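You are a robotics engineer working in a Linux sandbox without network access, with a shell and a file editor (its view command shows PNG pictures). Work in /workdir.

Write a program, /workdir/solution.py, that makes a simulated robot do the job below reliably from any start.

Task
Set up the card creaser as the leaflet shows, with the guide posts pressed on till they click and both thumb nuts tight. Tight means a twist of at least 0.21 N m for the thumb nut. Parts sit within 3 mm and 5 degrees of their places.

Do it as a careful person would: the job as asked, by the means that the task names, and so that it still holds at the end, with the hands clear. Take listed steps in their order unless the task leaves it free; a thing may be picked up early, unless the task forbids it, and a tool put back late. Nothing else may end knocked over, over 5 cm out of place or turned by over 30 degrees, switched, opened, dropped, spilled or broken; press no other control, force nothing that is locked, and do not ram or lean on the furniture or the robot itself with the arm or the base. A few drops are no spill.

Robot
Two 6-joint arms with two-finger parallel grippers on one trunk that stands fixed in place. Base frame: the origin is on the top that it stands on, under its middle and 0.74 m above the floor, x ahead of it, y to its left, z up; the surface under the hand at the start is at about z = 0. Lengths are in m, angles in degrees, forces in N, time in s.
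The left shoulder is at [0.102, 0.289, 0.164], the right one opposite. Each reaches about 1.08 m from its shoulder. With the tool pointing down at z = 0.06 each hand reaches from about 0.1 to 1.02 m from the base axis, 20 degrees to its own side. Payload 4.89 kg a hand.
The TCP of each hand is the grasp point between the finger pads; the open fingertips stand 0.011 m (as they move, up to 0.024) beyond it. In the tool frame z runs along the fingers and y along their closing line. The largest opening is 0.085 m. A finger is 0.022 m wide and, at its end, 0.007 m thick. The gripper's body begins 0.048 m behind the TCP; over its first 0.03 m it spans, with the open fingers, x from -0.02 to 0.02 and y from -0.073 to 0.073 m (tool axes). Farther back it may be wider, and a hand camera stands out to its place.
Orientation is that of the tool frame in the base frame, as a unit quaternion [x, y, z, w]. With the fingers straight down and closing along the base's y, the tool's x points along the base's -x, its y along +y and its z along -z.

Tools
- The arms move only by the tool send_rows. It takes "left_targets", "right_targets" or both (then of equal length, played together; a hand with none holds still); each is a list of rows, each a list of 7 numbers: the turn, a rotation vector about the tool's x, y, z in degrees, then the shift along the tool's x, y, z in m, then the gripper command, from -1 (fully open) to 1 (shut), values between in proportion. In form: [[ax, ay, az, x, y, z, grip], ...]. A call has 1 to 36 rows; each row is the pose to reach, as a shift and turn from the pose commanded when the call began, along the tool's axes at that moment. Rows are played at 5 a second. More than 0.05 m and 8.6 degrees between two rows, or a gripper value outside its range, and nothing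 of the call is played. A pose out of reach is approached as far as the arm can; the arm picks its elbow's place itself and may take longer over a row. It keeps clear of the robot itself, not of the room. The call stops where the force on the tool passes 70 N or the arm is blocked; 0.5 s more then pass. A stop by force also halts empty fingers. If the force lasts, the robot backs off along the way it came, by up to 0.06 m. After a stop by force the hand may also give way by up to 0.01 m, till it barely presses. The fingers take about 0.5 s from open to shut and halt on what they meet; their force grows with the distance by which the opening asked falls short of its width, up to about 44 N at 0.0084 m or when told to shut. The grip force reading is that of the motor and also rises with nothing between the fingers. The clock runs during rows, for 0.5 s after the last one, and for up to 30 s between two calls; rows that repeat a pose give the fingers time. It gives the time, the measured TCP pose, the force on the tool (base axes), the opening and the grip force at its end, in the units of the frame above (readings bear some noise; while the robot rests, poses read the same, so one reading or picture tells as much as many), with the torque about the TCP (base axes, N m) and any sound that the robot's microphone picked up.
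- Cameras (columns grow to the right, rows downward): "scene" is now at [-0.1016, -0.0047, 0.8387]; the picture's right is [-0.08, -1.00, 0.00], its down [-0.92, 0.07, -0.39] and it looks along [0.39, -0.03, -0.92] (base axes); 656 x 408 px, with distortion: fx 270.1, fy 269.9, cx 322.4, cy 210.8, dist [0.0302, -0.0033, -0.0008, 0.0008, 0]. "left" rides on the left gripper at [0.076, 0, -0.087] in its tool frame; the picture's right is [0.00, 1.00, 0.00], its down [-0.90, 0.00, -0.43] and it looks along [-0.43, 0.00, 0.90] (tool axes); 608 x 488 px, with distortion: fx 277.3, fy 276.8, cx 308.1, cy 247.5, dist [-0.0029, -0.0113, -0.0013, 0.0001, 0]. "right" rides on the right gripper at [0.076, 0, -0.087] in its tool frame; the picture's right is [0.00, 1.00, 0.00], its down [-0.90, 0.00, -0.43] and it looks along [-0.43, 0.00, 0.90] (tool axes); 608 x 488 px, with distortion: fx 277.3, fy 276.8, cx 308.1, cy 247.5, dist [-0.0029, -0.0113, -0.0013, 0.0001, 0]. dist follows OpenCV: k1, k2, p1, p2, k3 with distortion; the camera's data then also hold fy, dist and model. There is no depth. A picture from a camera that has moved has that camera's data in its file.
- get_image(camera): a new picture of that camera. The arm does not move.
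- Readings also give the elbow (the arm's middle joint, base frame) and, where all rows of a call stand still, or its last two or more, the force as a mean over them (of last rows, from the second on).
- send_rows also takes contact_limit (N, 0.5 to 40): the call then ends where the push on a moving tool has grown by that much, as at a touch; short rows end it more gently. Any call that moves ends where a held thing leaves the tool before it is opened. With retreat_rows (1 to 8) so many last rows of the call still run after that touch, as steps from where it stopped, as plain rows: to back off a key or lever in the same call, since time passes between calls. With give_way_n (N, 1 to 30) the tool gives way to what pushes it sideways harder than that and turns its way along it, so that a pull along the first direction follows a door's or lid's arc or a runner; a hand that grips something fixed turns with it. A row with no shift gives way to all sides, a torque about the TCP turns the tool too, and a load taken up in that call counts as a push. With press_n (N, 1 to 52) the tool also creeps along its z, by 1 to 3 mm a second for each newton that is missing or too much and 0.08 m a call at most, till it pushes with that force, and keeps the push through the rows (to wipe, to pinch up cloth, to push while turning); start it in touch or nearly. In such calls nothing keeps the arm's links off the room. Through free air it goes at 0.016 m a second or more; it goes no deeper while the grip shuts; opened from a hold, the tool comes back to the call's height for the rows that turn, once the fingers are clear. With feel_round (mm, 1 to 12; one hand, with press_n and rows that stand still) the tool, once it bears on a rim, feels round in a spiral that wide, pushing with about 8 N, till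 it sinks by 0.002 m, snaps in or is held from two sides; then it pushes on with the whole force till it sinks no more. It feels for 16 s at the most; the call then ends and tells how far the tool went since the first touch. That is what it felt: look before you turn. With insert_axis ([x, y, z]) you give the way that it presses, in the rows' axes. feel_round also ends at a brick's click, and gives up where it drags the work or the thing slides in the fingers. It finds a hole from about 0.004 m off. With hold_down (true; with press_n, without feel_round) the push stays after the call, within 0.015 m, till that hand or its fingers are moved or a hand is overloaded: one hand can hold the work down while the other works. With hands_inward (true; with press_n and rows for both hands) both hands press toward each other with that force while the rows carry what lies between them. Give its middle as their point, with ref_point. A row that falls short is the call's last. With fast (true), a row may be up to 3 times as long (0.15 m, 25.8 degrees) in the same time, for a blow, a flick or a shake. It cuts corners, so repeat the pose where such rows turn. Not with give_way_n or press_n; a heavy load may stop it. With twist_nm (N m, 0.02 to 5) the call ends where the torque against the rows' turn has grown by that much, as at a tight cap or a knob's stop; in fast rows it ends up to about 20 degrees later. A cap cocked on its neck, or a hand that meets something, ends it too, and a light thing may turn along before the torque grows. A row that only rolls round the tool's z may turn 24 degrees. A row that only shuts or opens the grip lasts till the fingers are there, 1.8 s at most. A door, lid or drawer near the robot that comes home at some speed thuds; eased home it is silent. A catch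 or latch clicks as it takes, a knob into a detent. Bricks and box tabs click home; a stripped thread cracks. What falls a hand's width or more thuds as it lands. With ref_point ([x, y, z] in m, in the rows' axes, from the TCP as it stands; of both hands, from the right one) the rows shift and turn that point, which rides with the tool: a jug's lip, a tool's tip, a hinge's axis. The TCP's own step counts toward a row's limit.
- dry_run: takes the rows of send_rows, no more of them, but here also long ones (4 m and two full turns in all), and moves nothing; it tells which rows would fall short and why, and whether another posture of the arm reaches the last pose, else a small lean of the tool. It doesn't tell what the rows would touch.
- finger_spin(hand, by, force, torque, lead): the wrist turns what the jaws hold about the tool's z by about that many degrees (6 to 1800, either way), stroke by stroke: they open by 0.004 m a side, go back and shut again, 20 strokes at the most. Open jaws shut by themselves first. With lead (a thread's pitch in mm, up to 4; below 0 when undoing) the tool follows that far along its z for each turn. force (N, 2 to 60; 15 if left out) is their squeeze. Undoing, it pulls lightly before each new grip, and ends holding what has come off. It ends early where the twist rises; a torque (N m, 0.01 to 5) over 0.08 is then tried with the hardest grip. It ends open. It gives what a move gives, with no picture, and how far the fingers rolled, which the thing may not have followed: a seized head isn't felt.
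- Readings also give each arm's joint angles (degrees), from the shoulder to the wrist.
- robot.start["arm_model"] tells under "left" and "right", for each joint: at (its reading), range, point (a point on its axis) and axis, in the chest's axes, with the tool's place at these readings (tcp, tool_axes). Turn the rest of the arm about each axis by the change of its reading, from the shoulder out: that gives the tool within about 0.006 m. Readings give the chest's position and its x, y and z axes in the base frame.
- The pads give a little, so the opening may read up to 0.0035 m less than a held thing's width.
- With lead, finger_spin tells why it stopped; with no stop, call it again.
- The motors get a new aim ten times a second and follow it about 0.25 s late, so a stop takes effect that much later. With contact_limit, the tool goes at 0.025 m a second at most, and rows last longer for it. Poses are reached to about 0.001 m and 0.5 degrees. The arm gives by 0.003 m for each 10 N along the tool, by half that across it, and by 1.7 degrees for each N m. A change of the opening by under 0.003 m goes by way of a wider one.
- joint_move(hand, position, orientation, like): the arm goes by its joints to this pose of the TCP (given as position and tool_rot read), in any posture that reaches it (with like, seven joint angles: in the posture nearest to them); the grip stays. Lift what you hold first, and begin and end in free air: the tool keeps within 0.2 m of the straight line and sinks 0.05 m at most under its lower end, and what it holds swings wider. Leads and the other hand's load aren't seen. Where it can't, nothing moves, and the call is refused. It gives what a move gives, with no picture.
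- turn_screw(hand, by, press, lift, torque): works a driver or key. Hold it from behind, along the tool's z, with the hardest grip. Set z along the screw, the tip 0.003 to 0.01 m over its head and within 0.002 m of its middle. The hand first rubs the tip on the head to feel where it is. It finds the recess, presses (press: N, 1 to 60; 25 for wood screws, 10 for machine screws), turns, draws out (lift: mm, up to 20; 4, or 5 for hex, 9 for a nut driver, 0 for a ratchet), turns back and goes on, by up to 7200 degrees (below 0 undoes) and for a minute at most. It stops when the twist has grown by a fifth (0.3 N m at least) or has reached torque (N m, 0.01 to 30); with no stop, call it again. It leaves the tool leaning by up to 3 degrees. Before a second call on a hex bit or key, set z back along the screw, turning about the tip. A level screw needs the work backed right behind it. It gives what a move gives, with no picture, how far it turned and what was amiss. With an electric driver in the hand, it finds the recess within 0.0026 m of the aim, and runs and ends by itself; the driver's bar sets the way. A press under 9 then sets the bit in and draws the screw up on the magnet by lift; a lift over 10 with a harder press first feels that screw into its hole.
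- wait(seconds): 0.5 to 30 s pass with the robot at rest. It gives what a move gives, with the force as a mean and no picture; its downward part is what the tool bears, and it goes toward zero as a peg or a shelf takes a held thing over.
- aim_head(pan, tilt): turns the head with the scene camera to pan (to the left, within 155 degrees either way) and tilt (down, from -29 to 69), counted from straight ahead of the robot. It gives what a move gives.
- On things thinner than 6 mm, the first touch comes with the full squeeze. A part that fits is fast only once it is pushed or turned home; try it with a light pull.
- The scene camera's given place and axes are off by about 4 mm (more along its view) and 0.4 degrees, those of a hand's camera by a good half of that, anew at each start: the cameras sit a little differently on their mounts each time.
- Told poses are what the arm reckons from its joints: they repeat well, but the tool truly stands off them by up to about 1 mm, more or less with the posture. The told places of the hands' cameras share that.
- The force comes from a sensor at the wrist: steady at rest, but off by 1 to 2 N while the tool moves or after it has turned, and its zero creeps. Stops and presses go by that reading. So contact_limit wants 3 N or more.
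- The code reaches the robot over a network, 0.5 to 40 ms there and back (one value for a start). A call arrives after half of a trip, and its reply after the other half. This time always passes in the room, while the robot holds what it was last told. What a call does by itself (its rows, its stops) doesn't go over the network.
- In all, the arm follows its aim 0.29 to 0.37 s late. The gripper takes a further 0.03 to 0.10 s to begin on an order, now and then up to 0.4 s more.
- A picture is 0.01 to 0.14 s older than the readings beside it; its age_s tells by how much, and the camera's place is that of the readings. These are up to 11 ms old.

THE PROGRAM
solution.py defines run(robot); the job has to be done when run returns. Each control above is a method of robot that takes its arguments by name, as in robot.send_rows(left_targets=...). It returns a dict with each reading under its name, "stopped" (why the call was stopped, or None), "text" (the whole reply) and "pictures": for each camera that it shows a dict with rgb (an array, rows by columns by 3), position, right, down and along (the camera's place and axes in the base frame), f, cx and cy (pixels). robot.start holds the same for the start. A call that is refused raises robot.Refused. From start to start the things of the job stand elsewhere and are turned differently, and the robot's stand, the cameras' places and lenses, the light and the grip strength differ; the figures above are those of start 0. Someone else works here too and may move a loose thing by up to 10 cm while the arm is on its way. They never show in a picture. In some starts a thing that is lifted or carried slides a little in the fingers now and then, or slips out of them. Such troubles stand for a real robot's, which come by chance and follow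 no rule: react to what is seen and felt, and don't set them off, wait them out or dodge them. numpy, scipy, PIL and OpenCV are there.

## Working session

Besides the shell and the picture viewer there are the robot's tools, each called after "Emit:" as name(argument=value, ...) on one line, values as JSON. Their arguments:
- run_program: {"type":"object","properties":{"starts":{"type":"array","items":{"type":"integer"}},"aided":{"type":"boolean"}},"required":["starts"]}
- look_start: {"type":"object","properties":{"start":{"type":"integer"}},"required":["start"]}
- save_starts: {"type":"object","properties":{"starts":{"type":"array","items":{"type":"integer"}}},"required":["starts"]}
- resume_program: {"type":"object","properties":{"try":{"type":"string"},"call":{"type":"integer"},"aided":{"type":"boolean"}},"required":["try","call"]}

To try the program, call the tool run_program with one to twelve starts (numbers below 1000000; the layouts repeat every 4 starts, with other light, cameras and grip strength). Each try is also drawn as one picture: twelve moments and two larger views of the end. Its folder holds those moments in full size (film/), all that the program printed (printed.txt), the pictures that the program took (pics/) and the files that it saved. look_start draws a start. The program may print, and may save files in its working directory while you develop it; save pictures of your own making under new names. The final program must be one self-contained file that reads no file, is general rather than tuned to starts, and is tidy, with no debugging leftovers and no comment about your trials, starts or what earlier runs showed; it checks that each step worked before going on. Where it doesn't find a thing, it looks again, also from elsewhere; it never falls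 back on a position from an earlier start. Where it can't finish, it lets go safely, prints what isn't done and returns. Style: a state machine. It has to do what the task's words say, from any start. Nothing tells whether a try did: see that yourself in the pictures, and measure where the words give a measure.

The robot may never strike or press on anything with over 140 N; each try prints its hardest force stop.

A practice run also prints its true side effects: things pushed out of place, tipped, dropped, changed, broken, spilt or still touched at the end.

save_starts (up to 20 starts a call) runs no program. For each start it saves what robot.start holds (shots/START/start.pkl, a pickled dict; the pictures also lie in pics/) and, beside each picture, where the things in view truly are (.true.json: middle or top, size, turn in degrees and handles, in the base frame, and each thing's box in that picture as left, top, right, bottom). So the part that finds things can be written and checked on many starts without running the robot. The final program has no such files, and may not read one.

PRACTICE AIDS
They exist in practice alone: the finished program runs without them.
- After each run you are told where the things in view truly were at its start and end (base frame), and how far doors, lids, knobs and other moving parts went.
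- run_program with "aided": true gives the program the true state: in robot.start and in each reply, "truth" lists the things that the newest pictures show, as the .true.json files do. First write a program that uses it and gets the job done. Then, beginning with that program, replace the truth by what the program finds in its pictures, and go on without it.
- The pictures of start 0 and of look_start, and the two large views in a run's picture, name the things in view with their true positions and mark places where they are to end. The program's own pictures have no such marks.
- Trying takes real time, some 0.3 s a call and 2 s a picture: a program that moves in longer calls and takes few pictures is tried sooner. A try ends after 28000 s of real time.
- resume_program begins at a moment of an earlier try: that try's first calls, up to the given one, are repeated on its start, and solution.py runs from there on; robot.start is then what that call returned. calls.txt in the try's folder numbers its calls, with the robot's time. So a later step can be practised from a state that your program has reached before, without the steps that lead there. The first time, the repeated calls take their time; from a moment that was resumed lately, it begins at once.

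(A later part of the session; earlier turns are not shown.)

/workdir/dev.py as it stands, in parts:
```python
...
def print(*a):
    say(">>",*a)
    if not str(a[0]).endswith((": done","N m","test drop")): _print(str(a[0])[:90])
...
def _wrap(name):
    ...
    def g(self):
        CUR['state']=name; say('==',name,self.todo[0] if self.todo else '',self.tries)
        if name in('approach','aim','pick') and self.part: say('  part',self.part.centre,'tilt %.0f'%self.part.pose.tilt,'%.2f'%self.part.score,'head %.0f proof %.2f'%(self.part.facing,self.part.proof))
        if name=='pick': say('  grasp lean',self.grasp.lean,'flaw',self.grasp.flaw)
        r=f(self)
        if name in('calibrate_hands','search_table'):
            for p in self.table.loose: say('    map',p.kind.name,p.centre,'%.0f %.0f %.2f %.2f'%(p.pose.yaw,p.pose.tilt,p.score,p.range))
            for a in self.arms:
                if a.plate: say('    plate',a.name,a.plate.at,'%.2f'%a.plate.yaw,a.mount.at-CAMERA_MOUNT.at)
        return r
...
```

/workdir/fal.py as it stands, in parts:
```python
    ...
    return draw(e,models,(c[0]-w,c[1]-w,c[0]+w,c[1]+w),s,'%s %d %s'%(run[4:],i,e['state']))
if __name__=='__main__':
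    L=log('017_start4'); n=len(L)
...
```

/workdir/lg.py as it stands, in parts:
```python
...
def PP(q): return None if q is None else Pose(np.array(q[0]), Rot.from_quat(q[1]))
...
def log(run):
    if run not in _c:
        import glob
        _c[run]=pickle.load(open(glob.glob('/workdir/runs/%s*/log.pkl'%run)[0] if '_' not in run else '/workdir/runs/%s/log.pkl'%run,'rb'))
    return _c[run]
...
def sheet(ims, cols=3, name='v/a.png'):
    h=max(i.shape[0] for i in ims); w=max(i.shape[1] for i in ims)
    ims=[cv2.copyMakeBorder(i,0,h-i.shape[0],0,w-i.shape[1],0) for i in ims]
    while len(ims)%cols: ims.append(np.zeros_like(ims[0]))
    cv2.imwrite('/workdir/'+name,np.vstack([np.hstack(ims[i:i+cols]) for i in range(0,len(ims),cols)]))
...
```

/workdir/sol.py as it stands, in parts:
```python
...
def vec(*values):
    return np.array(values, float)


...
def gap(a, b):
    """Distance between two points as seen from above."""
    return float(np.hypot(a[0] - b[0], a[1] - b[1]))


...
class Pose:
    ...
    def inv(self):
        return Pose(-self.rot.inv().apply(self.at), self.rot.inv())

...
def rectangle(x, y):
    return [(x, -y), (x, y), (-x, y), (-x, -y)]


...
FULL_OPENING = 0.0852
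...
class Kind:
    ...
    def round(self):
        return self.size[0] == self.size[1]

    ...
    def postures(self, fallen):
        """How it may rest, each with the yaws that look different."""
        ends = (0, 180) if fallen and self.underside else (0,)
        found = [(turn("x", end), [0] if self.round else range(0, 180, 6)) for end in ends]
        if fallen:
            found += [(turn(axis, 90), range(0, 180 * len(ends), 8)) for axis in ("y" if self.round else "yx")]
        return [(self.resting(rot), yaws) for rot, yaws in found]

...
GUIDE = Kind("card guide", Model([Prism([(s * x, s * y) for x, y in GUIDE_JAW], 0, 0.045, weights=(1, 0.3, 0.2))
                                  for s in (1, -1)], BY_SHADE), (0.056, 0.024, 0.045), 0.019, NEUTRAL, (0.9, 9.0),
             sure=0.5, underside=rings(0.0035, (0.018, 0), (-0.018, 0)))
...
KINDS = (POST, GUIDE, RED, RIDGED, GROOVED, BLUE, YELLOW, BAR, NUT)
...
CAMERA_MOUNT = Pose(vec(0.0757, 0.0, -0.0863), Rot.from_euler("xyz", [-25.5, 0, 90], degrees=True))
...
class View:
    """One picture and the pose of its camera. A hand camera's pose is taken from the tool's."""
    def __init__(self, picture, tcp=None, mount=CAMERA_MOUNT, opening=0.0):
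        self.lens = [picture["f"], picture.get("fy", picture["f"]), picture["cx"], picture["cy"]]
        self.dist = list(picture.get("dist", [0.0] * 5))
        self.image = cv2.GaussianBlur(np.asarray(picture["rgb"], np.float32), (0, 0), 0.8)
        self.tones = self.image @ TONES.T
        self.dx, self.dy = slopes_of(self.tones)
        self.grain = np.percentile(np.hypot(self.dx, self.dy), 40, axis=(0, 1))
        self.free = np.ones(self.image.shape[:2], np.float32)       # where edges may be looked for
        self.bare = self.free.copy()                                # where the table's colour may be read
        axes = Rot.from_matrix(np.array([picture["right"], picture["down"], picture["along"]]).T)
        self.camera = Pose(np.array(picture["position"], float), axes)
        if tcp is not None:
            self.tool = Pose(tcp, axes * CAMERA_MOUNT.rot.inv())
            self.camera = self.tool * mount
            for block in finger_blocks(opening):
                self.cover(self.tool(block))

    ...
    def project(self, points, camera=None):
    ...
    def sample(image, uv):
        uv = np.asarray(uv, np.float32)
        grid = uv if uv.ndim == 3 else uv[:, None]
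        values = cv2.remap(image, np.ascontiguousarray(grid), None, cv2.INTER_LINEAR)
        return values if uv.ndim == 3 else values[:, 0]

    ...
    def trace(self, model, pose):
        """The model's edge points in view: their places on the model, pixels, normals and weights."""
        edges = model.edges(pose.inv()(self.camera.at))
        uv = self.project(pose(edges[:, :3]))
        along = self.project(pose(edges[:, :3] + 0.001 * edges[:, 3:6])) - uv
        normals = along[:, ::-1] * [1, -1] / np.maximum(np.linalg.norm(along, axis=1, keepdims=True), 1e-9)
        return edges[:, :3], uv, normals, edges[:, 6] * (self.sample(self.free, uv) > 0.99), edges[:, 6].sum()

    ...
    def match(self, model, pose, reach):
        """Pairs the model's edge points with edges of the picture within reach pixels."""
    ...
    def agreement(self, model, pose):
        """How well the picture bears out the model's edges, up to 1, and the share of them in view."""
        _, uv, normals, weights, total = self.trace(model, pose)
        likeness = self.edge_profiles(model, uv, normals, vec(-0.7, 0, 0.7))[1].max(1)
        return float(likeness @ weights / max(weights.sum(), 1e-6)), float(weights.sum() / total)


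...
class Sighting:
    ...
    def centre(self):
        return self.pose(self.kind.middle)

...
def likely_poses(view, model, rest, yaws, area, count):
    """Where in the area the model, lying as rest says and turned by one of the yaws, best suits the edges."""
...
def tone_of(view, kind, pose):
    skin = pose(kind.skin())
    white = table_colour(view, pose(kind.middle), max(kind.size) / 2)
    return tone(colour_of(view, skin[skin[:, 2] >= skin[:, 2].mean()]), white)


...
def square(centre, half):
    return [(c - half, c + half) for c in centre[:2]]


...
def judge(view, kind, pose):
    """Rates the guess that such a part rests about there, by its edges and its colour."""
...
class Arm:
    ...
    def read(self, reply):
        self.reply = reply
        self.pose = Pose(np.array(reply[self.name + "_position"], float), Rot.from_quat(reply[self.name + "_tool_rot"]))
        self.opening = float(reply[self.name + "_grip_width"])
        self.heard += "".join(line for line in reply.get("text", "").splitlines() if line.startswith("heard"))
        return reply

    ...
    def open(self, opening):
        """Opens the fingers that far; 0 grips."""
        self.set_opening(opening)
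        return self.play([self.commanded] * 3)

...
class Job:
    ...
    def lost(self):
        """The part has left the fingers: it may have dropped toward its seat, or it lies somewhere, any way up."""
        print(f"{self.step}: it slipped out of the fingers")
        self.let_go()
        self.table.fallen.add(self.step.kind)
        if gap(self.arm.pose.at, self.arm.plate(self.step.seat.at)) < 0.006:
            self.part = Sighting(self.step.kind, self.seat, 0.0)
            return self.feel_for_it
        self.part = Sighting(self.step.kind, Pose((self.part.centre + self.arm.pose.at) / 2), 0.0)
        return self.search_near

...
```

```bash
cd /workdir; ls runs/020_start40 runs/020_start40/pics | head -100; head -60 runs/020_start40/calls.txt | cut -c1-200
```

```text
runs/020_start40:
calls.txt
film
film.png
pics
printed.txt
solution.py

runs/020_start40/pics:
000_left.json
000_left.png
000_right.json
000_right.png
000_scene.json
000_scene.png
007_left.json
007_left.png
012_left.json
012_left.png
016_left.json
016_left.png
021_left.json
021_left.png
027_left.json
027_left.png
034_right.json
034_right.png
039_right.json
039_right.png
043_right.json
043_right.png
048_right.json
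048_right.png
054_right.json
054_right.png
063_right.json
063_right.png
069_right.json
069_right.png
075_right.json
075_right.png
088_right.json
088_right.png
096_left.json
096_left.png
101_left.json
101_left.png
106_left.json
106_left.png
116_right.json
116_right.png
127_right.json
127_right.png
131_right.json
131_right.png
135_right.json
135_right.png
141_right.json
141_right.png
147_right.json
147_right.png
161_right.json
161_right.png
167_left.json
167_left.png
173_left.json
173_left.png
181_left.json
181_left.png
186_left.json
186_left.png
191_left.json
191_left.png
204_left.json
204_left.png
208_left.json
208_left.png
213_left.json
213_left.png
227_left.json
227_left.png
232_left.json
232_left.png
237_left.json
237_left.png
242_left.json
242_left.png
258_left.json
258_left.png
263_left.json
263_left.png
268_left.json
268_left.png
278_left.json
278_left.png
282_left.json
282_left.png
286_left.json
286_left.png
291_left.json
1 1.5 s dry_run
2 4.0 s send_rows
3 4.0 s dry_run
4 7.4 s send_rows
5 8.4 s wait
6 8.5 s get_image
7 8.5 s dry_run
8 11.9 s send_rows
9 13.0 s wait
10 13.0 s get_image
11 13.0 s dry_run
12 16.5 s send_rows
13 17.5 s wait
14 17.5 s get_image
15 17.6 s dry_run
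16 21.0 s send_rows
17 22.1 s wait
18 22.1 s get_image
19 35.3 s dry_run
20 42.1 s send_rows
21 43.2 s wait
22 43.2 s get_image
23 44.5 s dry_run
24 46.6 s send_rows
25 46.6 s dry_run
26 50.0 s send_rows
27 51.0 s wait
28 51.1 s get_image
29 51.1 s dry_run
30 54.5 s send_rows
31 55.6 s wait
32 55.6 s get_image
33 55.6 s dry_run
34 59.1 s send_rows
35 60.1 s wait
36 60.1 s get_image
37 60.2 s dry_run
38 63.6 s send_rows
39 64.7 s wait
40 64.7 s get_image
41 78.2 s dry_run
42 86.0 s send_rows
43 87.1 s wait
44 87.1 s get_image
45 88.5 s dry_run
46 91.3 s send_rows
47 95.5 s send_rows
48 95.6 s dry_run
49 100.6 s send_rows
50 101.6 s wait
51 101.7 s get_image
52 102.4 s dry_run
53 103.2 s send_rows
54 106.7 s send_rows
55 107.7 s wait
56 107.7 s get_image
57 109.2 s send_rows
58 109.2 s dry_run
59 115.9 s send_rows
60 116.9 s wait
```

```bash
cd /workdir; cat runs/020_start40/pics/186_left.json; cat > ex40.py <<'E'
from lg import *
import json,glob
def load(f):
    d=json.load(open(f[:-4]+'.json')); d['rgb']=cv2.imread(f)[...,::-1].copy(); return d
if __name__=='__main__':
    fs=sorted(glob.glob('runs/020_start40/pics/*_[lr]*.png'))
    ims=[]
    for f in fs:
        n=int(f.split('/')[-1][:3])
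        if n<160: continue
        d=load(f); v=View(d); uv=v.project(vec(0.441,0.008,0.028))[0]
        print(f[-13:],np.round(d['position'],3),np.round(uv))
        if 0<uv[0]<608 and 0<uv[1]<488:
            im=cv2.copyMakeBorder(d['rgb'][...,::-1],80,80,80,80,0); u,w=uv.astype(int)
            c=cv2.resize(im[w:w+160,u:u+160],None,fx=2,fy=2,interpolation=cv2.INTER_CUBIC); cv2.putText(c,f[-13:],(3,14),0,0.45,(0,0,255),1); ims.append(c)
    sheet(ims,5)
E
python3 ex40.py
```

```text
{"position": [0.4089, 0.2661, 0.1227], "right": [0.7987, 0.6018, 0.0039], "down": [0.1988, -0.27, 0.9421], "along": [0.568, -0.7517, -0.3352], "f": 277.3, "cx": 308.1, "cy": 247.5, "fy": 276.8, "dist": [-0.0029, -0.0113, -0.0013, 0.0001, 0], "model": "radial", "age_s": 0.051}161_right.png [0.279 0.184 0.325] [407. 290.]
/167_left.png [0.46  0.198 0.202] [344. 358.]
/173_left.png [0.459 0.197 0.129] [358. 448.]
/181_left.png [0.44  0.149 0.336] [336. 238.]
/186_left.png [0.409 0.266 0.123] [161. 232.]
/191_left.png [0.408 0.265 0.031] [138. 338.]
/204_left.png [0.344 0.17  0.201] [112. 288.]
/208_left.png [0.29  0.177 0.122] [ 98. 202.]
/213_left.png [0.29  0.177 0.042] [ 65. 319.]
/227_left.png [0.436 0.278 0.124] [348. 247.]
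/232_left.png [0.423 0.186 0.337] [340. 266.]
/237_left.png [0.405 0.056 0.123] [ 21. -42.]
/242_left.png [0.406 0.055 0.051] [ 21. -42.]
/258_left.png [0.345 0.169 0.202] [110. 286.]
/263_left.png [0.29  0.175 0.123] [ 96. 201.]
/268_left.png [0.292 0.175 0.041] [ 59. 319.]
/278_left.png [0.422 0.18  0.337] [329. 264.]
/282_left.png [0.398 0.142 0.336] [165.  90.]
/286_left.png [0.442 0.14  0.336] [432.  32.]
/291_left.png [0.326 0.116 0.336] [157. 137.]
/295_left.png [0.335 0.244 0.336] [  69. -100.]
/300_left.png [0.185 0.133 0.337] [ 493. -157.]
307_right.png [0.169 0.243 0.336] [  51. -123.]
315_right.png [ 0.328 -0.031  0.336] [405. 171.]
319_right.png [ 0.337 -0.174  0.337] [507. -50.]
324_right.png [ 0.158 -0.022  0.336] [592. 103.]
/331_left.png [ 0.167 -0.173  0.336] [ 569. -121.]
```

View /workdir/v/a.png

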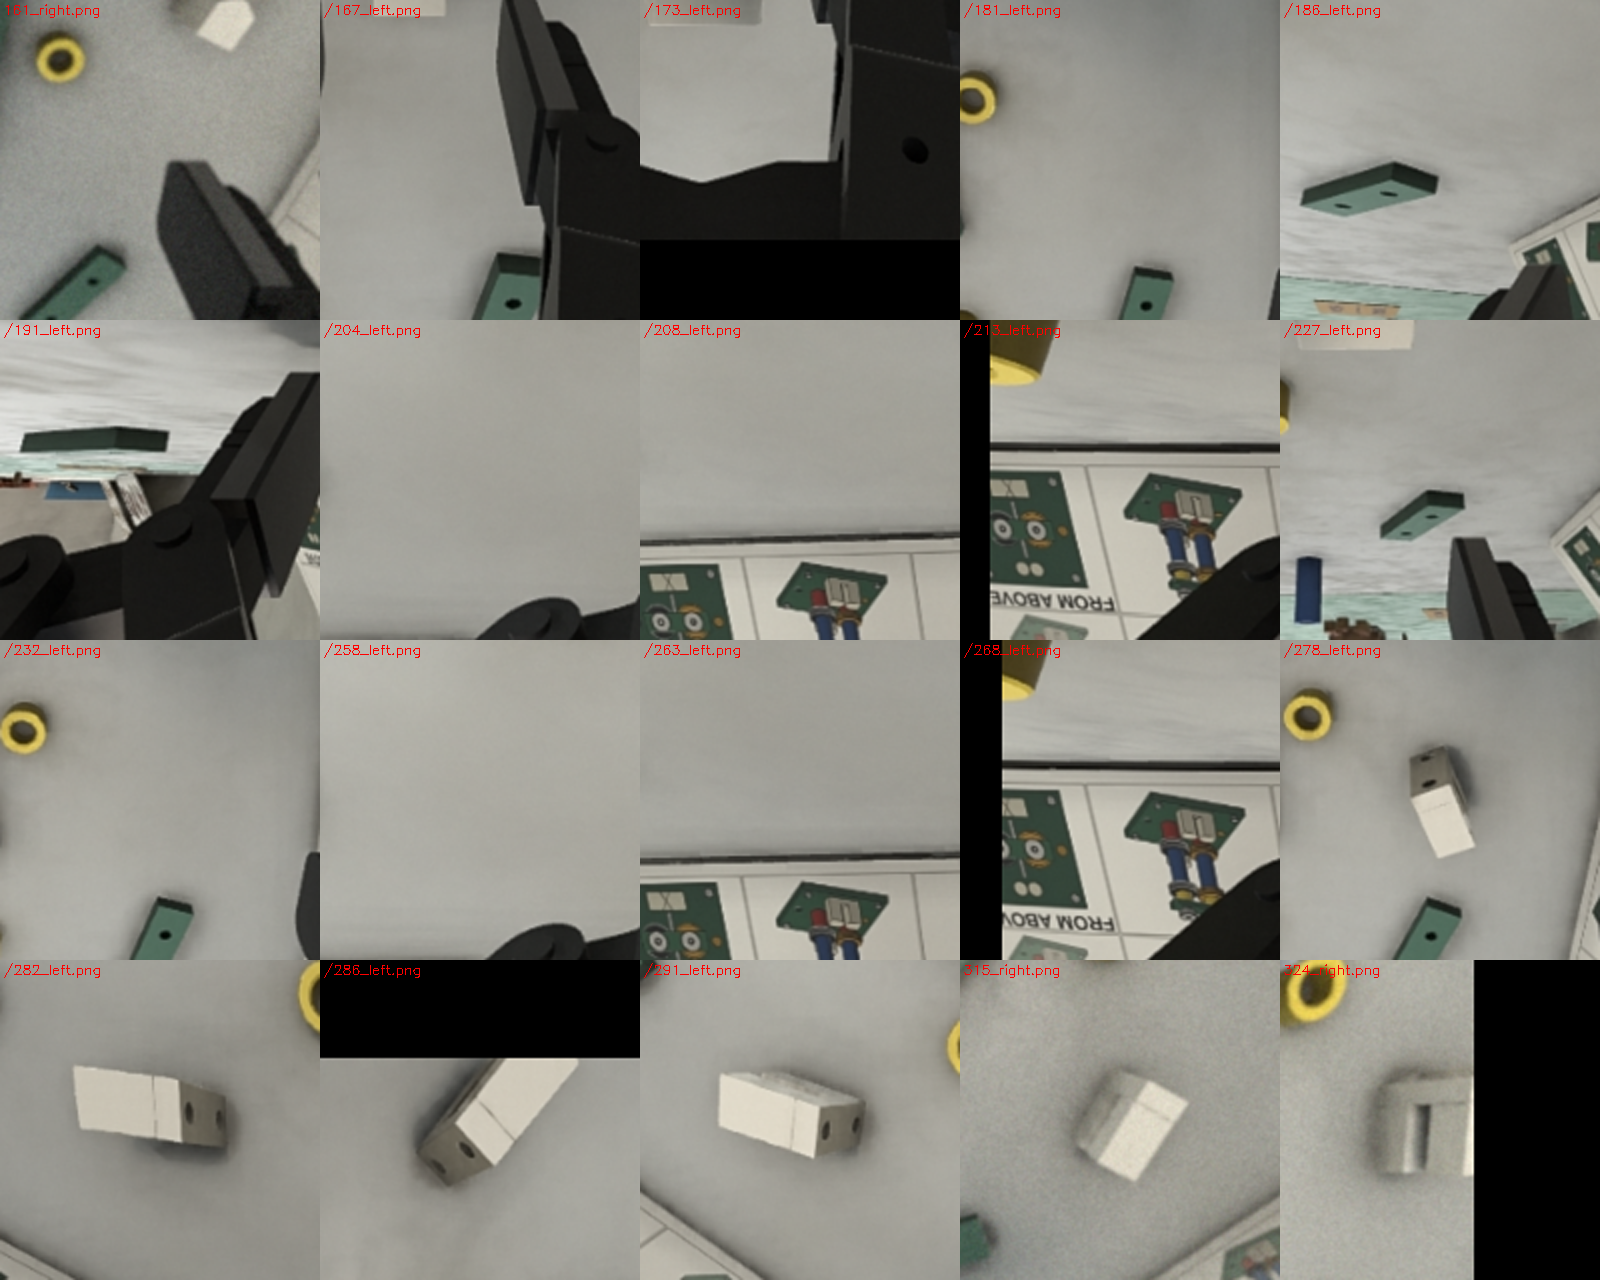

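```bash
cd /workdir; cat > ex40b.py <<'E'
from ex40 import *
def vw(f):
    d=load(f); axes=Rot.from_matrix(np.array([d['right'],d['down'],d['along']]).T); tool=Pose(np.array(d['position']),axes)*CAMERA_MOUNT.inv()
    return d,View(d,tool.at,CAMERA_MOUNT,FULL_OPENING)
if __name__=='__main__':
  plate=Pose(vec(0.245,0.05,0)); ims=[]
  for n in ('278_left','282_left','286_left','291_left','315_right'):
    d,v=vw('runs/020_start40/pics/%s.png'%n); c=vec(0.441,0.008,0.028)
    out=[]
    for rest,yaws in GUIDE.postures(True):
        for p in likely_poses(v,GUIDE.model,rest,yaws,square(c,0.03),40)[:3]:
            s=judge(v,GUIDE,p); out.append((v.agreement(GUIDE.model,s.pose)[0],s))
    out.sort(key=lambda o:-o[0])
    for a,s in out[:3]: print(n,np.round(v.agreement(GUIDE.model,s.pose),2),'%.2f'%s.score,s.centre,'%.0f'%s.pose.tilt,np.round(tone_of(v,GUIDE,s.pose),2))
    s=min([o[1] for o in out if o[1].centre[2]>0.027],key=lambda s:gap(s.centre,c))
    im=cv2.resize(d['rgb'][...,::-1],None,fx=4,fy=4,interpolation=cv2.INTER_CUBIC)
    _,uv,nn,w,_=v.trace(GUIDE.model,s.pose)
    for p,ww in zip(uv,w):
        if ww>0: cv2.circle(im,tuple(np.round((p+0.5)*4-0.5).astype(int)),1,(0,0,255) if ww>0.9 else (255,0,0),-1)
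    im=cv2.copyMakeBorder(im,200,200,200,200,0); u,w=(v.project(c)[0]*4).astype(int); ims.append(im[w:w+400,u:u+400])
  sheet(ims,3)
E
python3 ex40b.py
```

```text
278_left [0.45 1.  ] 0.45 [ 0.4411 -0.0063  0.028 ] 90 [1.14 0.01 0.02]
278_left [0.45 1.  ] 0.45 [0.4402 0.0074 0.0225] 0 [1.29 0.02 0.04]
278_left [0.44 1.  ] 0.44 [0.4402 0.0075 0.0225] 180 [1.28 0.02 0.04]
282_left [0.59 1.  ] 0.59 [ 0.4413 -0.0063  0.028 ] 90 [1.14 0.01 0.02]
282_left [0.43 1.  ] 0.43 [0.4374 0.0041 0.0225] 0 [1.3  0.02 0.04]
282_left [0.42 1.  ] 0.42 [0.4365 0.0066 0.0225] 180 [1.02 0.02 0.06]
286_left [0.39 0.8 ] 0.39 [ 0.4443 -0.0199  0.028 ] 90 [1.27 0.02 0.03]
286_left [0.34 0.89] 0.34 [ 0.4406 -0.0097  0.028 ] 90 [1.25 0.02 0.04]
286_left [0.31 0.88] 0.00 [0.4515 0.0238 0.0225] 180 [ 0.89 -0.   -0.  ]
291_left [0.4 1. ] 0.40 [ 0.4488 -0.0046  0.028 ] 90 [1.11 0.01 0.02]
291_left [0.39 1.  ] 0.39 [0.44   0.0057 0.0225] 180 [1.15 0.02 0.05]
291_left [0.36 1.  ] 0.36 [0.4246 0.002  0.012 ] 90 [ 0.97 -0.    0.  ]
315_right [0.4 1. ] 0.40 [0.468  0.0206 0.012 ] 90 [1.18 0.02 0.03]
315_right [0.36 1.  ] 0.36 [0.4316 0.0056 0.028 ] 90 [1.15 0.01 0.03]
315_right [0.36 1.  ] 0.36 [0.4543 0.0133 0.028 ] 90 [1.17 0.01 0.02]
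```

View /workdir/v/a.png

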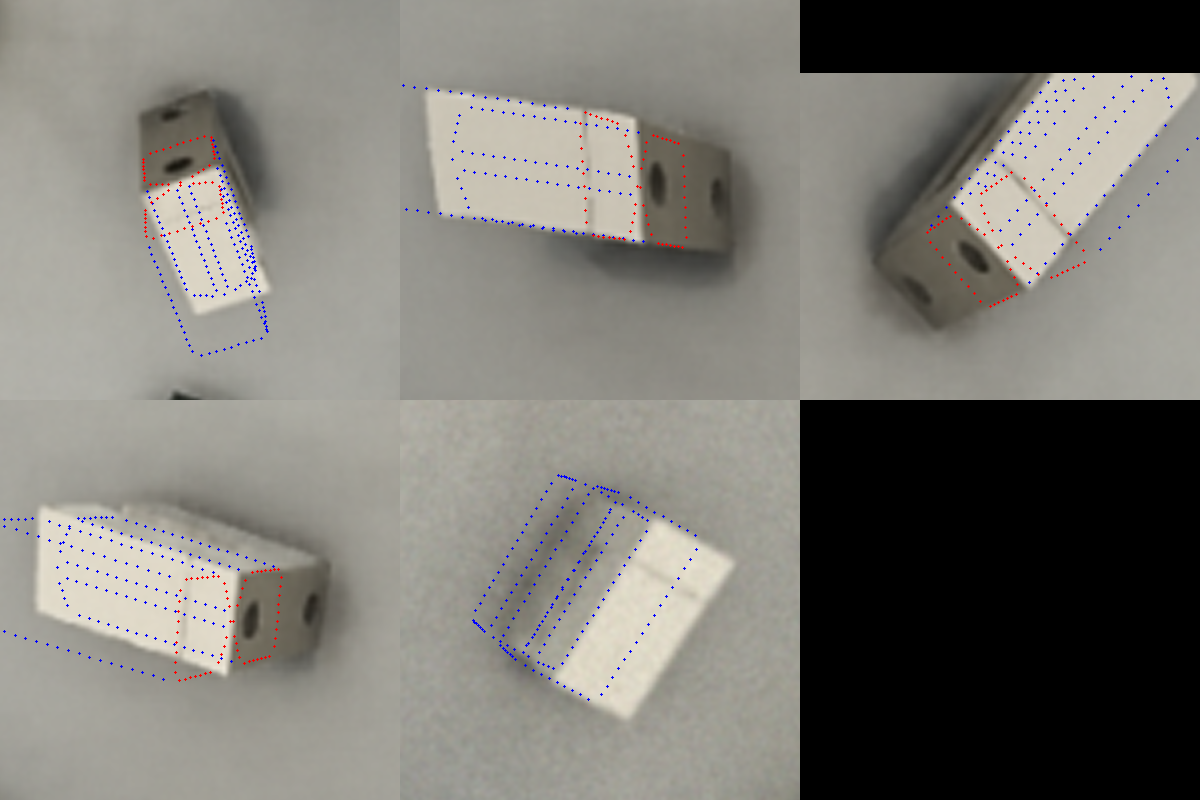

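```bash
cd /workdir; cat > drops.py <<'E'
import re,glob,sys
from lg import *
for f in sorted(sum([glob.glob('runs/%s*/log.txt'%r) for r in sys.argv[1:]],[])):
    L=open(f).read().split('\n'); run=f.split('/')[1]; E=log(run); pos=None
    for i,l in enumerate(L):
        m=re.match(r'  #\d+ [\d.]+ [lr] \d+ .*?\[([-\d., e]+)\] yaw',l)
        if m: pos=np.array(eval('['+m.group(1)+']'))
        if 'slipped out' in l:
            name=[k.name for k in KINDS if k.name in l][0]; nat='forced' if any('DROPPED' in x for x in L[max(0,i-4):i]) else 'natural'
            pics=[int(x.split()[-1]) for x in L[i:] if re.match(r'  #\d+ pic',x)][:6]; got=None
            prev=[int(x.split()[-1]) for x in L[:i] if re.match(r'  #\d+ pic',x)]
            old=[t['centre'] for p in prev for t in (E[p]['truth'] or []) if t['name']==name]
            for p in pics:
                c=[t for t in (E[p]['truth'] or []) if t['name']==name and all(np.linalg.norm(np.subtract(t['centre'],o))>0.002 for o in old)]
                if c: got=c[0]; break
            pl=PP(E[pics[0]]['plate']) if pics else None
            print(run,nat,name,'from',np.round(pos,2),'r=%.2f'%gap(pos,pl.at) if pl else '', 'to',None if not got else (np.round(got['centre'],3),'tilt %.0f'%got['tilt'],'went %.2f'%gap(got['centre'],pos)))
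    _=log.__globals__['_c'].clear()
E
python3 drops.py 014 015 016 017 018 019 2>&1 | cut -c1-170 | sed 's/array//'
```

```text
015_start26 natural ridged wheel from [0.38 0.28 0.05] r=0.27 to (([0.245, 0.075, 0.14 ]), 'tilt 0', 'went 0.25')
017_start0 forced guide post from [ 0.32 -0.08  0.26] r=0.15 to (([ 0.344, -0.088,  0.01 ]), 'tilt 90', 'went 0.03')
017_start1 forced red spacer from [0.07 0.1  0.09] r=0.18 to (([0.022, 0.106, 0.014]), 'tilt 90', 'went 0.05')
017_start2 forced guide post from [0.23 0.17 0.26] r=0.12 to (([0.289, 0.261, 0.01 ]), 'tilt 90', 'went 0.10')
017_start27 forced grooved wheel from [ 0.19 -0.13  0.25] r=0.19 to (([ 0.195, -0.135,  0.007]), 'tilt 0', 'went 0.00')
017_start27 forced blue spacer from [0.33 0.31 0.29] r=0.27 to (([0.369, 0.337, 0.014]), 'tilt 90', 'went 0.05')
017_start27 forced ridged wheel from [0.22 0.09 0.25] r=0.05 to (([0.253, 0.319, 0.007]), 'tilt 180', 'went 0.23')
017_start27 forced bridge bar from [0.32 0.02 0.27] r=0.08 to (([ 0.492, -0.185,  0.006]), 'tilt 180', 'went 0.27')
017_start4 forced guide post from [0.21 0.23 0.26] r=0.18 to (([0.21 , 0.226, 0.024]), 'tilt 0', 'went 0.00')
017_start4 forced card guide from [0.23 0.06 0.27] r=0.02 to (([ 0.115, -0.132,  0.012]), 'tilt 90', 'went 0.23')
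017_start4 natural red spacer from [0.24 0.02 0.15] r=0.03 to (([0.245, 0.024, 0.033]), 'tilt 0', 'went 0.00')
017_start4 natural grooved wheel from [ 0.22 -0.2   0.22] r=0.25 to (([ 0.229, -0.207,  0.007]), 'tilt 0', 'went 0.01')
017_start4 forced bridge bar from [ 0.37 -0.13  0.27] r=0.22 to (([ 0.372, -0.129,  0.006]), 'tilt 0', 'went 0.00')
017_start4 forced thumb nut from [0.22 0.21 0.25] r=0.16 to (([0.241, 0.176, 0.009]), 'tilt 180', 'went 0.04')
017_start4 natural thumb nut from [0.25 0.19 0.06] r=0.14 to (([0.237, 0.16 , 0.009]), 'tilt 180', 'went 0.03')
017_start5 forced red spacer from [0.07 0.1  0.26] r=0.18 to (([0.072, 0.113, 0.019]), 'tilt 0', 'went 0.01')
017_start5 forced blue spacer from [0.38 0.35 0.16] r=0.33 to (([0.246, 0.075, 0.25 ]), 'tilt 0', 'went 0.31')
017_start5 forced blue spacer from [ 0.25 -0.01  0.29] r=0.06 to (([ 0.243, -0.058,  0.021]), 'tilt 104', 'went 0.05')
018_start0 forced guide post from [ 0.32 -0.08  0.26] r=0.15 to (([ 0.297, -0.06 ,  0.01 ]), 'tilt 90', 'went 0.03')
018_start0 forced card guide from [0.44 0.12 0.09] r=0.21 to (([0.189, 0.051, 0.238]), 'tilt 1', 'went 0.26')
018_start0 forced red spacer from [0.3  0.18 0.27] r=0.14 to (([0.296, 0.177, 0.019]), 'tilt 0', 'went 0.00')
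018_start0 forced yellow spacer from [0.25 0.02 0.21] r=0.03 to (([0.245, 0.025, 0.156]), 'tilt 0', 'went 0.00')
018_start0 natural thumb nut from [0.23 0.12 0.25] r=0.07 to (([0.272, 0.141, 0.016]), 'tilt 139', 'went 0.04')
018_start1 forced guide post from [0.3  0.04 0.1 ] r=0.06 to (([0.301, 0.039, 0.231]), 'tilt 0', 'went 0.00')
018_start1 forced guide post from [0.3  0.06 0.22] r=0.06 to (([0.301, 0.06 , 0.231]), 'tilt 0', 'went 0.00')
018_start1 forced blue spacer from [0.25 0.03 0.28] r=0.03 to (([0.245, 0.025, 0.099]), 'tilt 0', 'went 0.00')
018_start1 forced thumb nut from [0.25 0.02 0.24] r=0.03 to (([0.245, 0.025, 0.194]), 'tilt 0', 'went 0.00')
018_start1 natural thumb nut from [0.24 0.01 0.25] r=0.04 to (([0.245, 0.025, 0.194]), 'tilt 0', 'went 0.02')
018_start2 forced guide post from [0.3  0.04 0.12] r=0.06 to (([0.264, 0.08 , 0.024]), 'tilt 90', 'went 0.05')
018_start3 forced guide post from [ 0.35 -0.22  0.26] r=0.29 to (([0.301, 0.04 , 0.239]), 'tilt 0', 'went 0.26')
018_start3 forced card guide from [0.32 0.14 0.27] r=0.12 to (([0.594, 0.453, 0.028]), 'tilt 90', 'went 0.42')
018_start6 forced guide post from [0.3  0.06 0.23] r=0.06 to (([0.286, 0.202, 0.01 ]), 'tilt 90', 'went 0.14')
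018_start7 forced guide post from [0.3  0.06 0.14] r=0.06 to (([0.399, 0.057, 0.01 ]), 'tilt 90', 'went 0.10')
018_start7 forced card guide from [0.26 0.09 0.26] r=0.04 to (([0.206, 0.287, 0.037]), 'tilt 0', 'went 0.20')
018_start7 forced blue spacer from [0.35 0.39 0.29] r=0.36 to (([0.398, 0.393, 0.014]), 'tilt 90', 'went 0.04')
018_start7 natural blue spacer from [0.42 0.27 0.28] r=0.28 to (([0.417, 0.229, 0.014]), 'tilt 90', 'went 0.04')
018_start7 forced yellow spacer from [0.25 0.03 0.24] r=0.03 to (([0.245, 0.024, 0.156]), 'tilt 0', 'went 0.00')
019_start0 forced guide post from [0.3  0.06 0.21] r=0.06 to (([0.301, 0.06 , 0.231]), 'tilt 0', 'went 0.00')
019_start0 forced card guide from [0.36 0.1  0.27] r=0.12 to (([0.413, 0.131, 0.012]), 'tilt 90', 'went 0.06')
019_start0 forced blue spacer from [0.25 0.08 0.26] r=0.03 to (([0.245, 0.075, 0.099]), 'tilt 0', 'went 0.00')
019_start0 forced thumb nut from [0.24 0.08 0.23] r=0.03 to None
019_start1 forced guide post from [0.3  0.06 0.14] r=0.06 to (([0.303, 0.101, 0.024]), 'tilt 90', 'went 0.04')
019_start1 natural guide post from [0.42 0.08 0.05] r=0.18 to (([0.408, 0.071, 0.01 ]), 'tilt 90', 'went 0.02')
019_start1 forced card guide from [0.26 0.1  0.27] r=0.05 to (([0.265, 0.096, 0.037]), 'tilt 0', 'went 0.00')
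019_start1 natural card guide from [0.19 0.05 0.08] r=0.06 to (([0.139, 0.06 , 0.019]), 'tilt 109', 'went 0.05')
019_start1 natural card guide from [0.36 0.18 0.27] r=0.17 to (([0.304, 0.189, 0.012]), 'tilt 90', 'went 0.06')
019_start1 forced red spacer from [0.24 0.02 0.24] r=0.03 to (([0.245, 0.025, 0.033]), 'tilt 0', 'went 0.00')
019_start1 forced thumb nut from [0.25 0.03 0.23] r=0.03 to (([0.245, 0.025, 0.186]), 'tilt 0', 'went 0.00')
019_start2 forced card guide from [0.4  0.12 0.22] r=0.17 to (([0.407, 0.157, 0.012]), 'tilt 90', 'went 0.04')
019_start2 forced ridged wheel from [0.24 0.08 0.21] r=0.03 to (([0.245, 0.075, 0.058]), 'tilt 0', 'went 0.00')
019_start2 forced blue spacer from [ 0.32 -0.12  0.29] r=0.19 to (([ 0.323, -0.122,  0.048]), 'tilt 0', 'went 0.00')
019_start2 forced grooved wheel from [ 0.28 -0.05  0.25] r=0.10 to (([ 0.283, -0.045,  0.015]), 'tilt 157', 'went 0.00')
019_start3 forced guide post from [ 0.34 -0.14  0.26] r=0.21 to (([ 0.338, -0.144,  0.024]), 'tilt 0', 'went 0.00')
019_start3 forced card guide from [0.32 0.14 0.27] r=0.12 to (([0.701, 0.675, 0.011]), 'tilt 72', 'went 0.66')
019_start6 forced card guide from [0.4  0.12 0.18] r=0.17 to (([0.189, 0.05 , 0.238]), 'tilt 0', 'went 0.23')
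019_start6 forced red spacer from [0.24 0.08 0.26] r=0.03 to (([0.245, 0.075, 0.033]), 'tilt 0', 'went 0.00')
019_start6 forced blue spacer from [0.25 0.02 0.26] r=0.02 to (([0.245, 0.025, 0.099]), 'tilt 0', 'went 0.00')
019_start6 forced thumb nut from [0.24 0.07 0.23] r=0.03 to (([0.245, 0.075, 0.186]), 'tilt 0', 'went 0.00')
019_start7 forced guide post from [0.3  0.04 0.23] r=0.06 to (([0.301, 0.039, 0.231]), 'tilt 0', 'went 0.00')
019_start7 forced guide post from [0.32 0.1  0.26] r=0.09 to (([0.376, 0.101, 0.01 ]), 'tilt 90', 'went 0.05')
019_start7 natural guide post from [0.42 0.27 0.08] r=0.28 to (([0.42 , 0.297, 0.01 ]), 'tilt 90', 'went 0.03')
019_start7 natural card guide from [0.28 0.11 0.26] r=0.06 to (([0.365, 0.127, 0.012]), 'tilt 90', 'went 0.09')
019_start7 forced bridge bar from [ 0.42 -0.03  0.11] r=0.20 to (([ 0.418, -0.03 ,  0.006]), 'tilt 0', 'went 0.01')
019_start7 forced thumb nut from [0.33 0.28 0.16] r=0.24 to (([0.196, 0.33 , 0.009]), 'tilt 180', 'went 0.14')
019_start7 natural thumb nut from [0.33 0.23 0.25] r=0.20 to (([0.286, 0.08 , 0.029]), 'tilt 90', 'went 0.16')
```

```bash
cd /workdir; cat > top.py <<'E'
from lg import *
ims=[]
for s in range(4):
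    st=pickle.load(open('shots/%d/start.pkl'%s,'rb')); v=View(st['pictures']['scene'])
    xs=np.arange(1.0,-0.25,-0.0025); ys=np.arange(1.0,-1.0,-0.0025); Y,X=np.meshgrid(ys,xs)
    uv=v.project(np.dstack([X,Y,0*X])).reshape(*X.shape,2); im=v.sample(np.asarray(st['pictures']['scene']['rgb']),uv)[...,::-1].copy()
    P=lambda x,y:(int((1-y)/0.0025),int((1-x)/0.0025))
    cv2.rectangle(im,P(0.55,0.55),P(-0.05,-0.5),(0,0,255),1)
    for x in np.arange(-0.2,1,0.2):
        for y in np.arange(-0.8,0.9,0.2): cv2.circle(im,P(x,y),2,(255,0,0),-1)
    ims.append(im)
sheet(ims,2,'v/b.png')
E
python3 top.py
```

```text
(no output)
```

View /workdir/v/b.png

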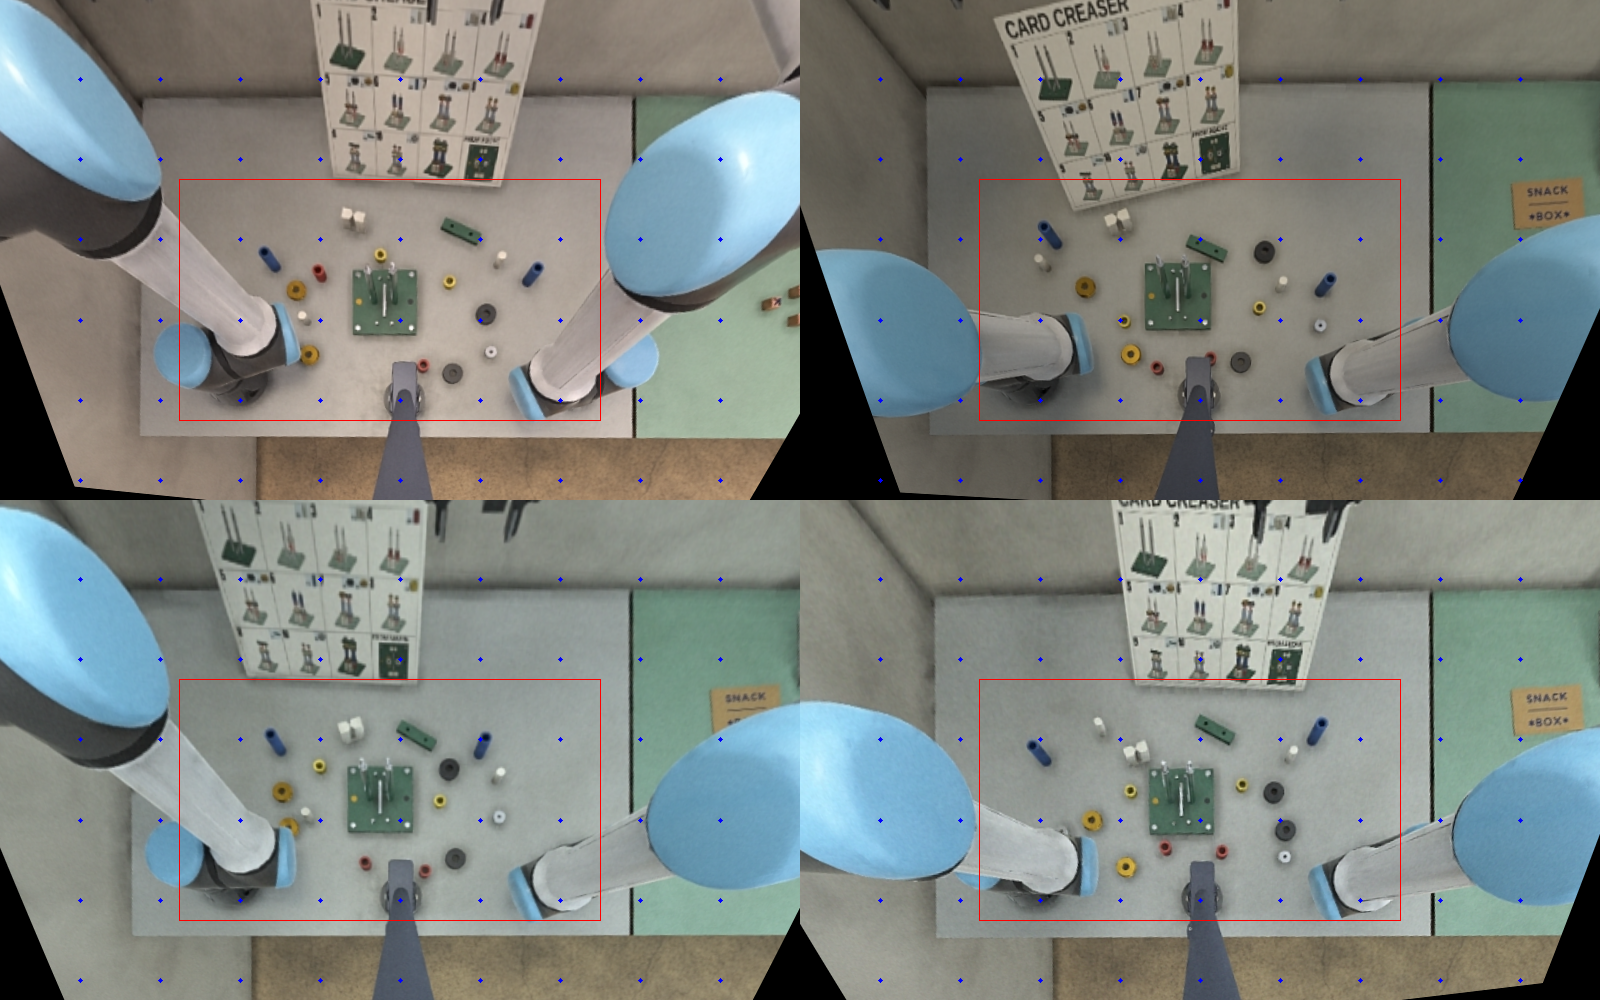

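```bash
cd /workdir; cp -r src src_v4; cat det3.py ed.py; grep -n "\.model" src/*.py | cut -c1-190
```

```text
# detection on logged pictures against the truth
from lg import *
import sys, time, collections, lg
K={k.name:k for k in KINDS}; C=collections.Counter()
for run in sys.argv[2:]:
    L=log(run); steps=leaflet_steps(); fall=set()
    for i,e in enumerate(L):
        if 'tcp' not in e or not e.get('truth') or e['state'] not in ('aim','search_near','search_table','calibrate_hands'): continue
        P=PP(e['plate'] or next(x['plate'] for x in L if x['cam']==e['cam'] and x.get('plate')))
        v=View(pic(e),e['tcp'],PP(next(x['mount'] for x in L if x['cam']==e['cam'] and x.get('plate'))),e['opening'])
        T=Table(); T.done=steps[:e['ndone']]; kinds=list({s.kind for s in steps[e["ndone"]:]})
        odd=[t for t in e['truth'] if t['name'] in K and t['tilt']>8 and not (t['tilt']>170 and not K[t['name']].underside)]
        if sys.argv[1]=='odd':
            if not odd or e['state']=='calibrate_hands': continue
            T.fallen={K[t['name']] for t in odd}
        area=WORK_AREA if e['state']=='calibrate_hands' else square(e['tcp'],0.13 if e['state']=='aim' else 0.25)
        t0=time.time(); S=T.find(v,P,area,kinds); dt=time.time()-t0
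        for s in S:
            m=[t for t in e['truth'] if t['name']==s.kind.name and gap(t['centre'],s.centre)<0.008]
            if not m: print(run,i,'FALSE',s.kind.name,s.centre,round(s.pose.tilt),'%.2f'%s.score); C['false']+=1
            elif m[0] in odd: print(run,i,e['state'],s.kind.name,'err',np.round((s.centre-m[0]['centre'])*1000),'tilt',round(s.pose.tilt),m[0]['tilt'],'head %.0f %.2f'%(heading(s.axis),s.score),'%.1fs'%dt)
            else: C['ok']+=1
        for t in odd:
            if gap(t['centre'],e['tcp'])<0.12 and not any(gap(t['centre'],s.centre)<0.008 for s in S): print(run,i,e['state'],'MISSED',t['name'],[(np.round((s.centre-t['centre'])*1000),round(s.pose.tilt),round(s.score,2)) for s in T.find(v,P,square(t['centre'],0.008),[K[t['name']]],0.4)])
    lg._c.clear()
print(C)
def sub(p,*pairs):
    s=open('/workdir/'+p).read()
    for a,b in pairs:
        assert s.count(a)==1,(p,a,s.count(a))
        s=s.replace(a,b)
    open('/workdir/'+p,'w').write(s)
def between(p,a,b,new):
    s=open('/workdir/'+p).read()
    assert s.count(a)==1,(a,s.count(a))
    i=s.index(a); j=s.index(b,i+1) if b else len(s)
    open('/workdir/'+p,'w').write(s[:i]+new+s[j:])
src/40_find.py:109:    return fit(view, kind.model, pose, [0.003, 0.003, 0, 0, 0, 0.1 * spins], reaches=(3, 2, 2))
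src/40_find.py:114:    pose = (fit(view, part.kind.model, part.pose, [0, 0.003, 0, 0, 0, 0.1], turn("z", part.facing), (3, 2, 2))
src/40_find.py:116:    return replace(part, pose=pose), view.agreement(part.kind.model, pose)[0] / part.sure
src/40_find.py:122:    score, share = view.agreement(kind.model, pose)
src/40_find.py:172:            poses = [pose for pose in likely_poses(view, kind.model, rest.moved(UP * level), yaws, area, 40)
src/40_find.py:179:    pose = fit(view, kind.model, seat, [0.0004, 0.0004, 0.002, 0, 0, 0 if kind.round else 0.03], reaches=(2, 2))
src/40_find.py:180:    score, share = view.agreement(kind.model, pose)
src/40_find.py:222:        poses = [fit(view, kind.model, view.tool * expected.moved(vec(x, 0, z)), spread, view.tool.rot, (4, 3, 2, 2))
src/40_find.py:224:        pose = max(poses, key=lambda pose: view.agreement(kind.model, pose)[0])
src/40_find.py:225:        return view.agreement(kind.model, pose)[0], view.tool.inv() * pose
src/60_table.py:78:        return (again.range < max(0.3, part.range) and view.agreement(part.kind.model, part.pose)[1] > 0.85
```

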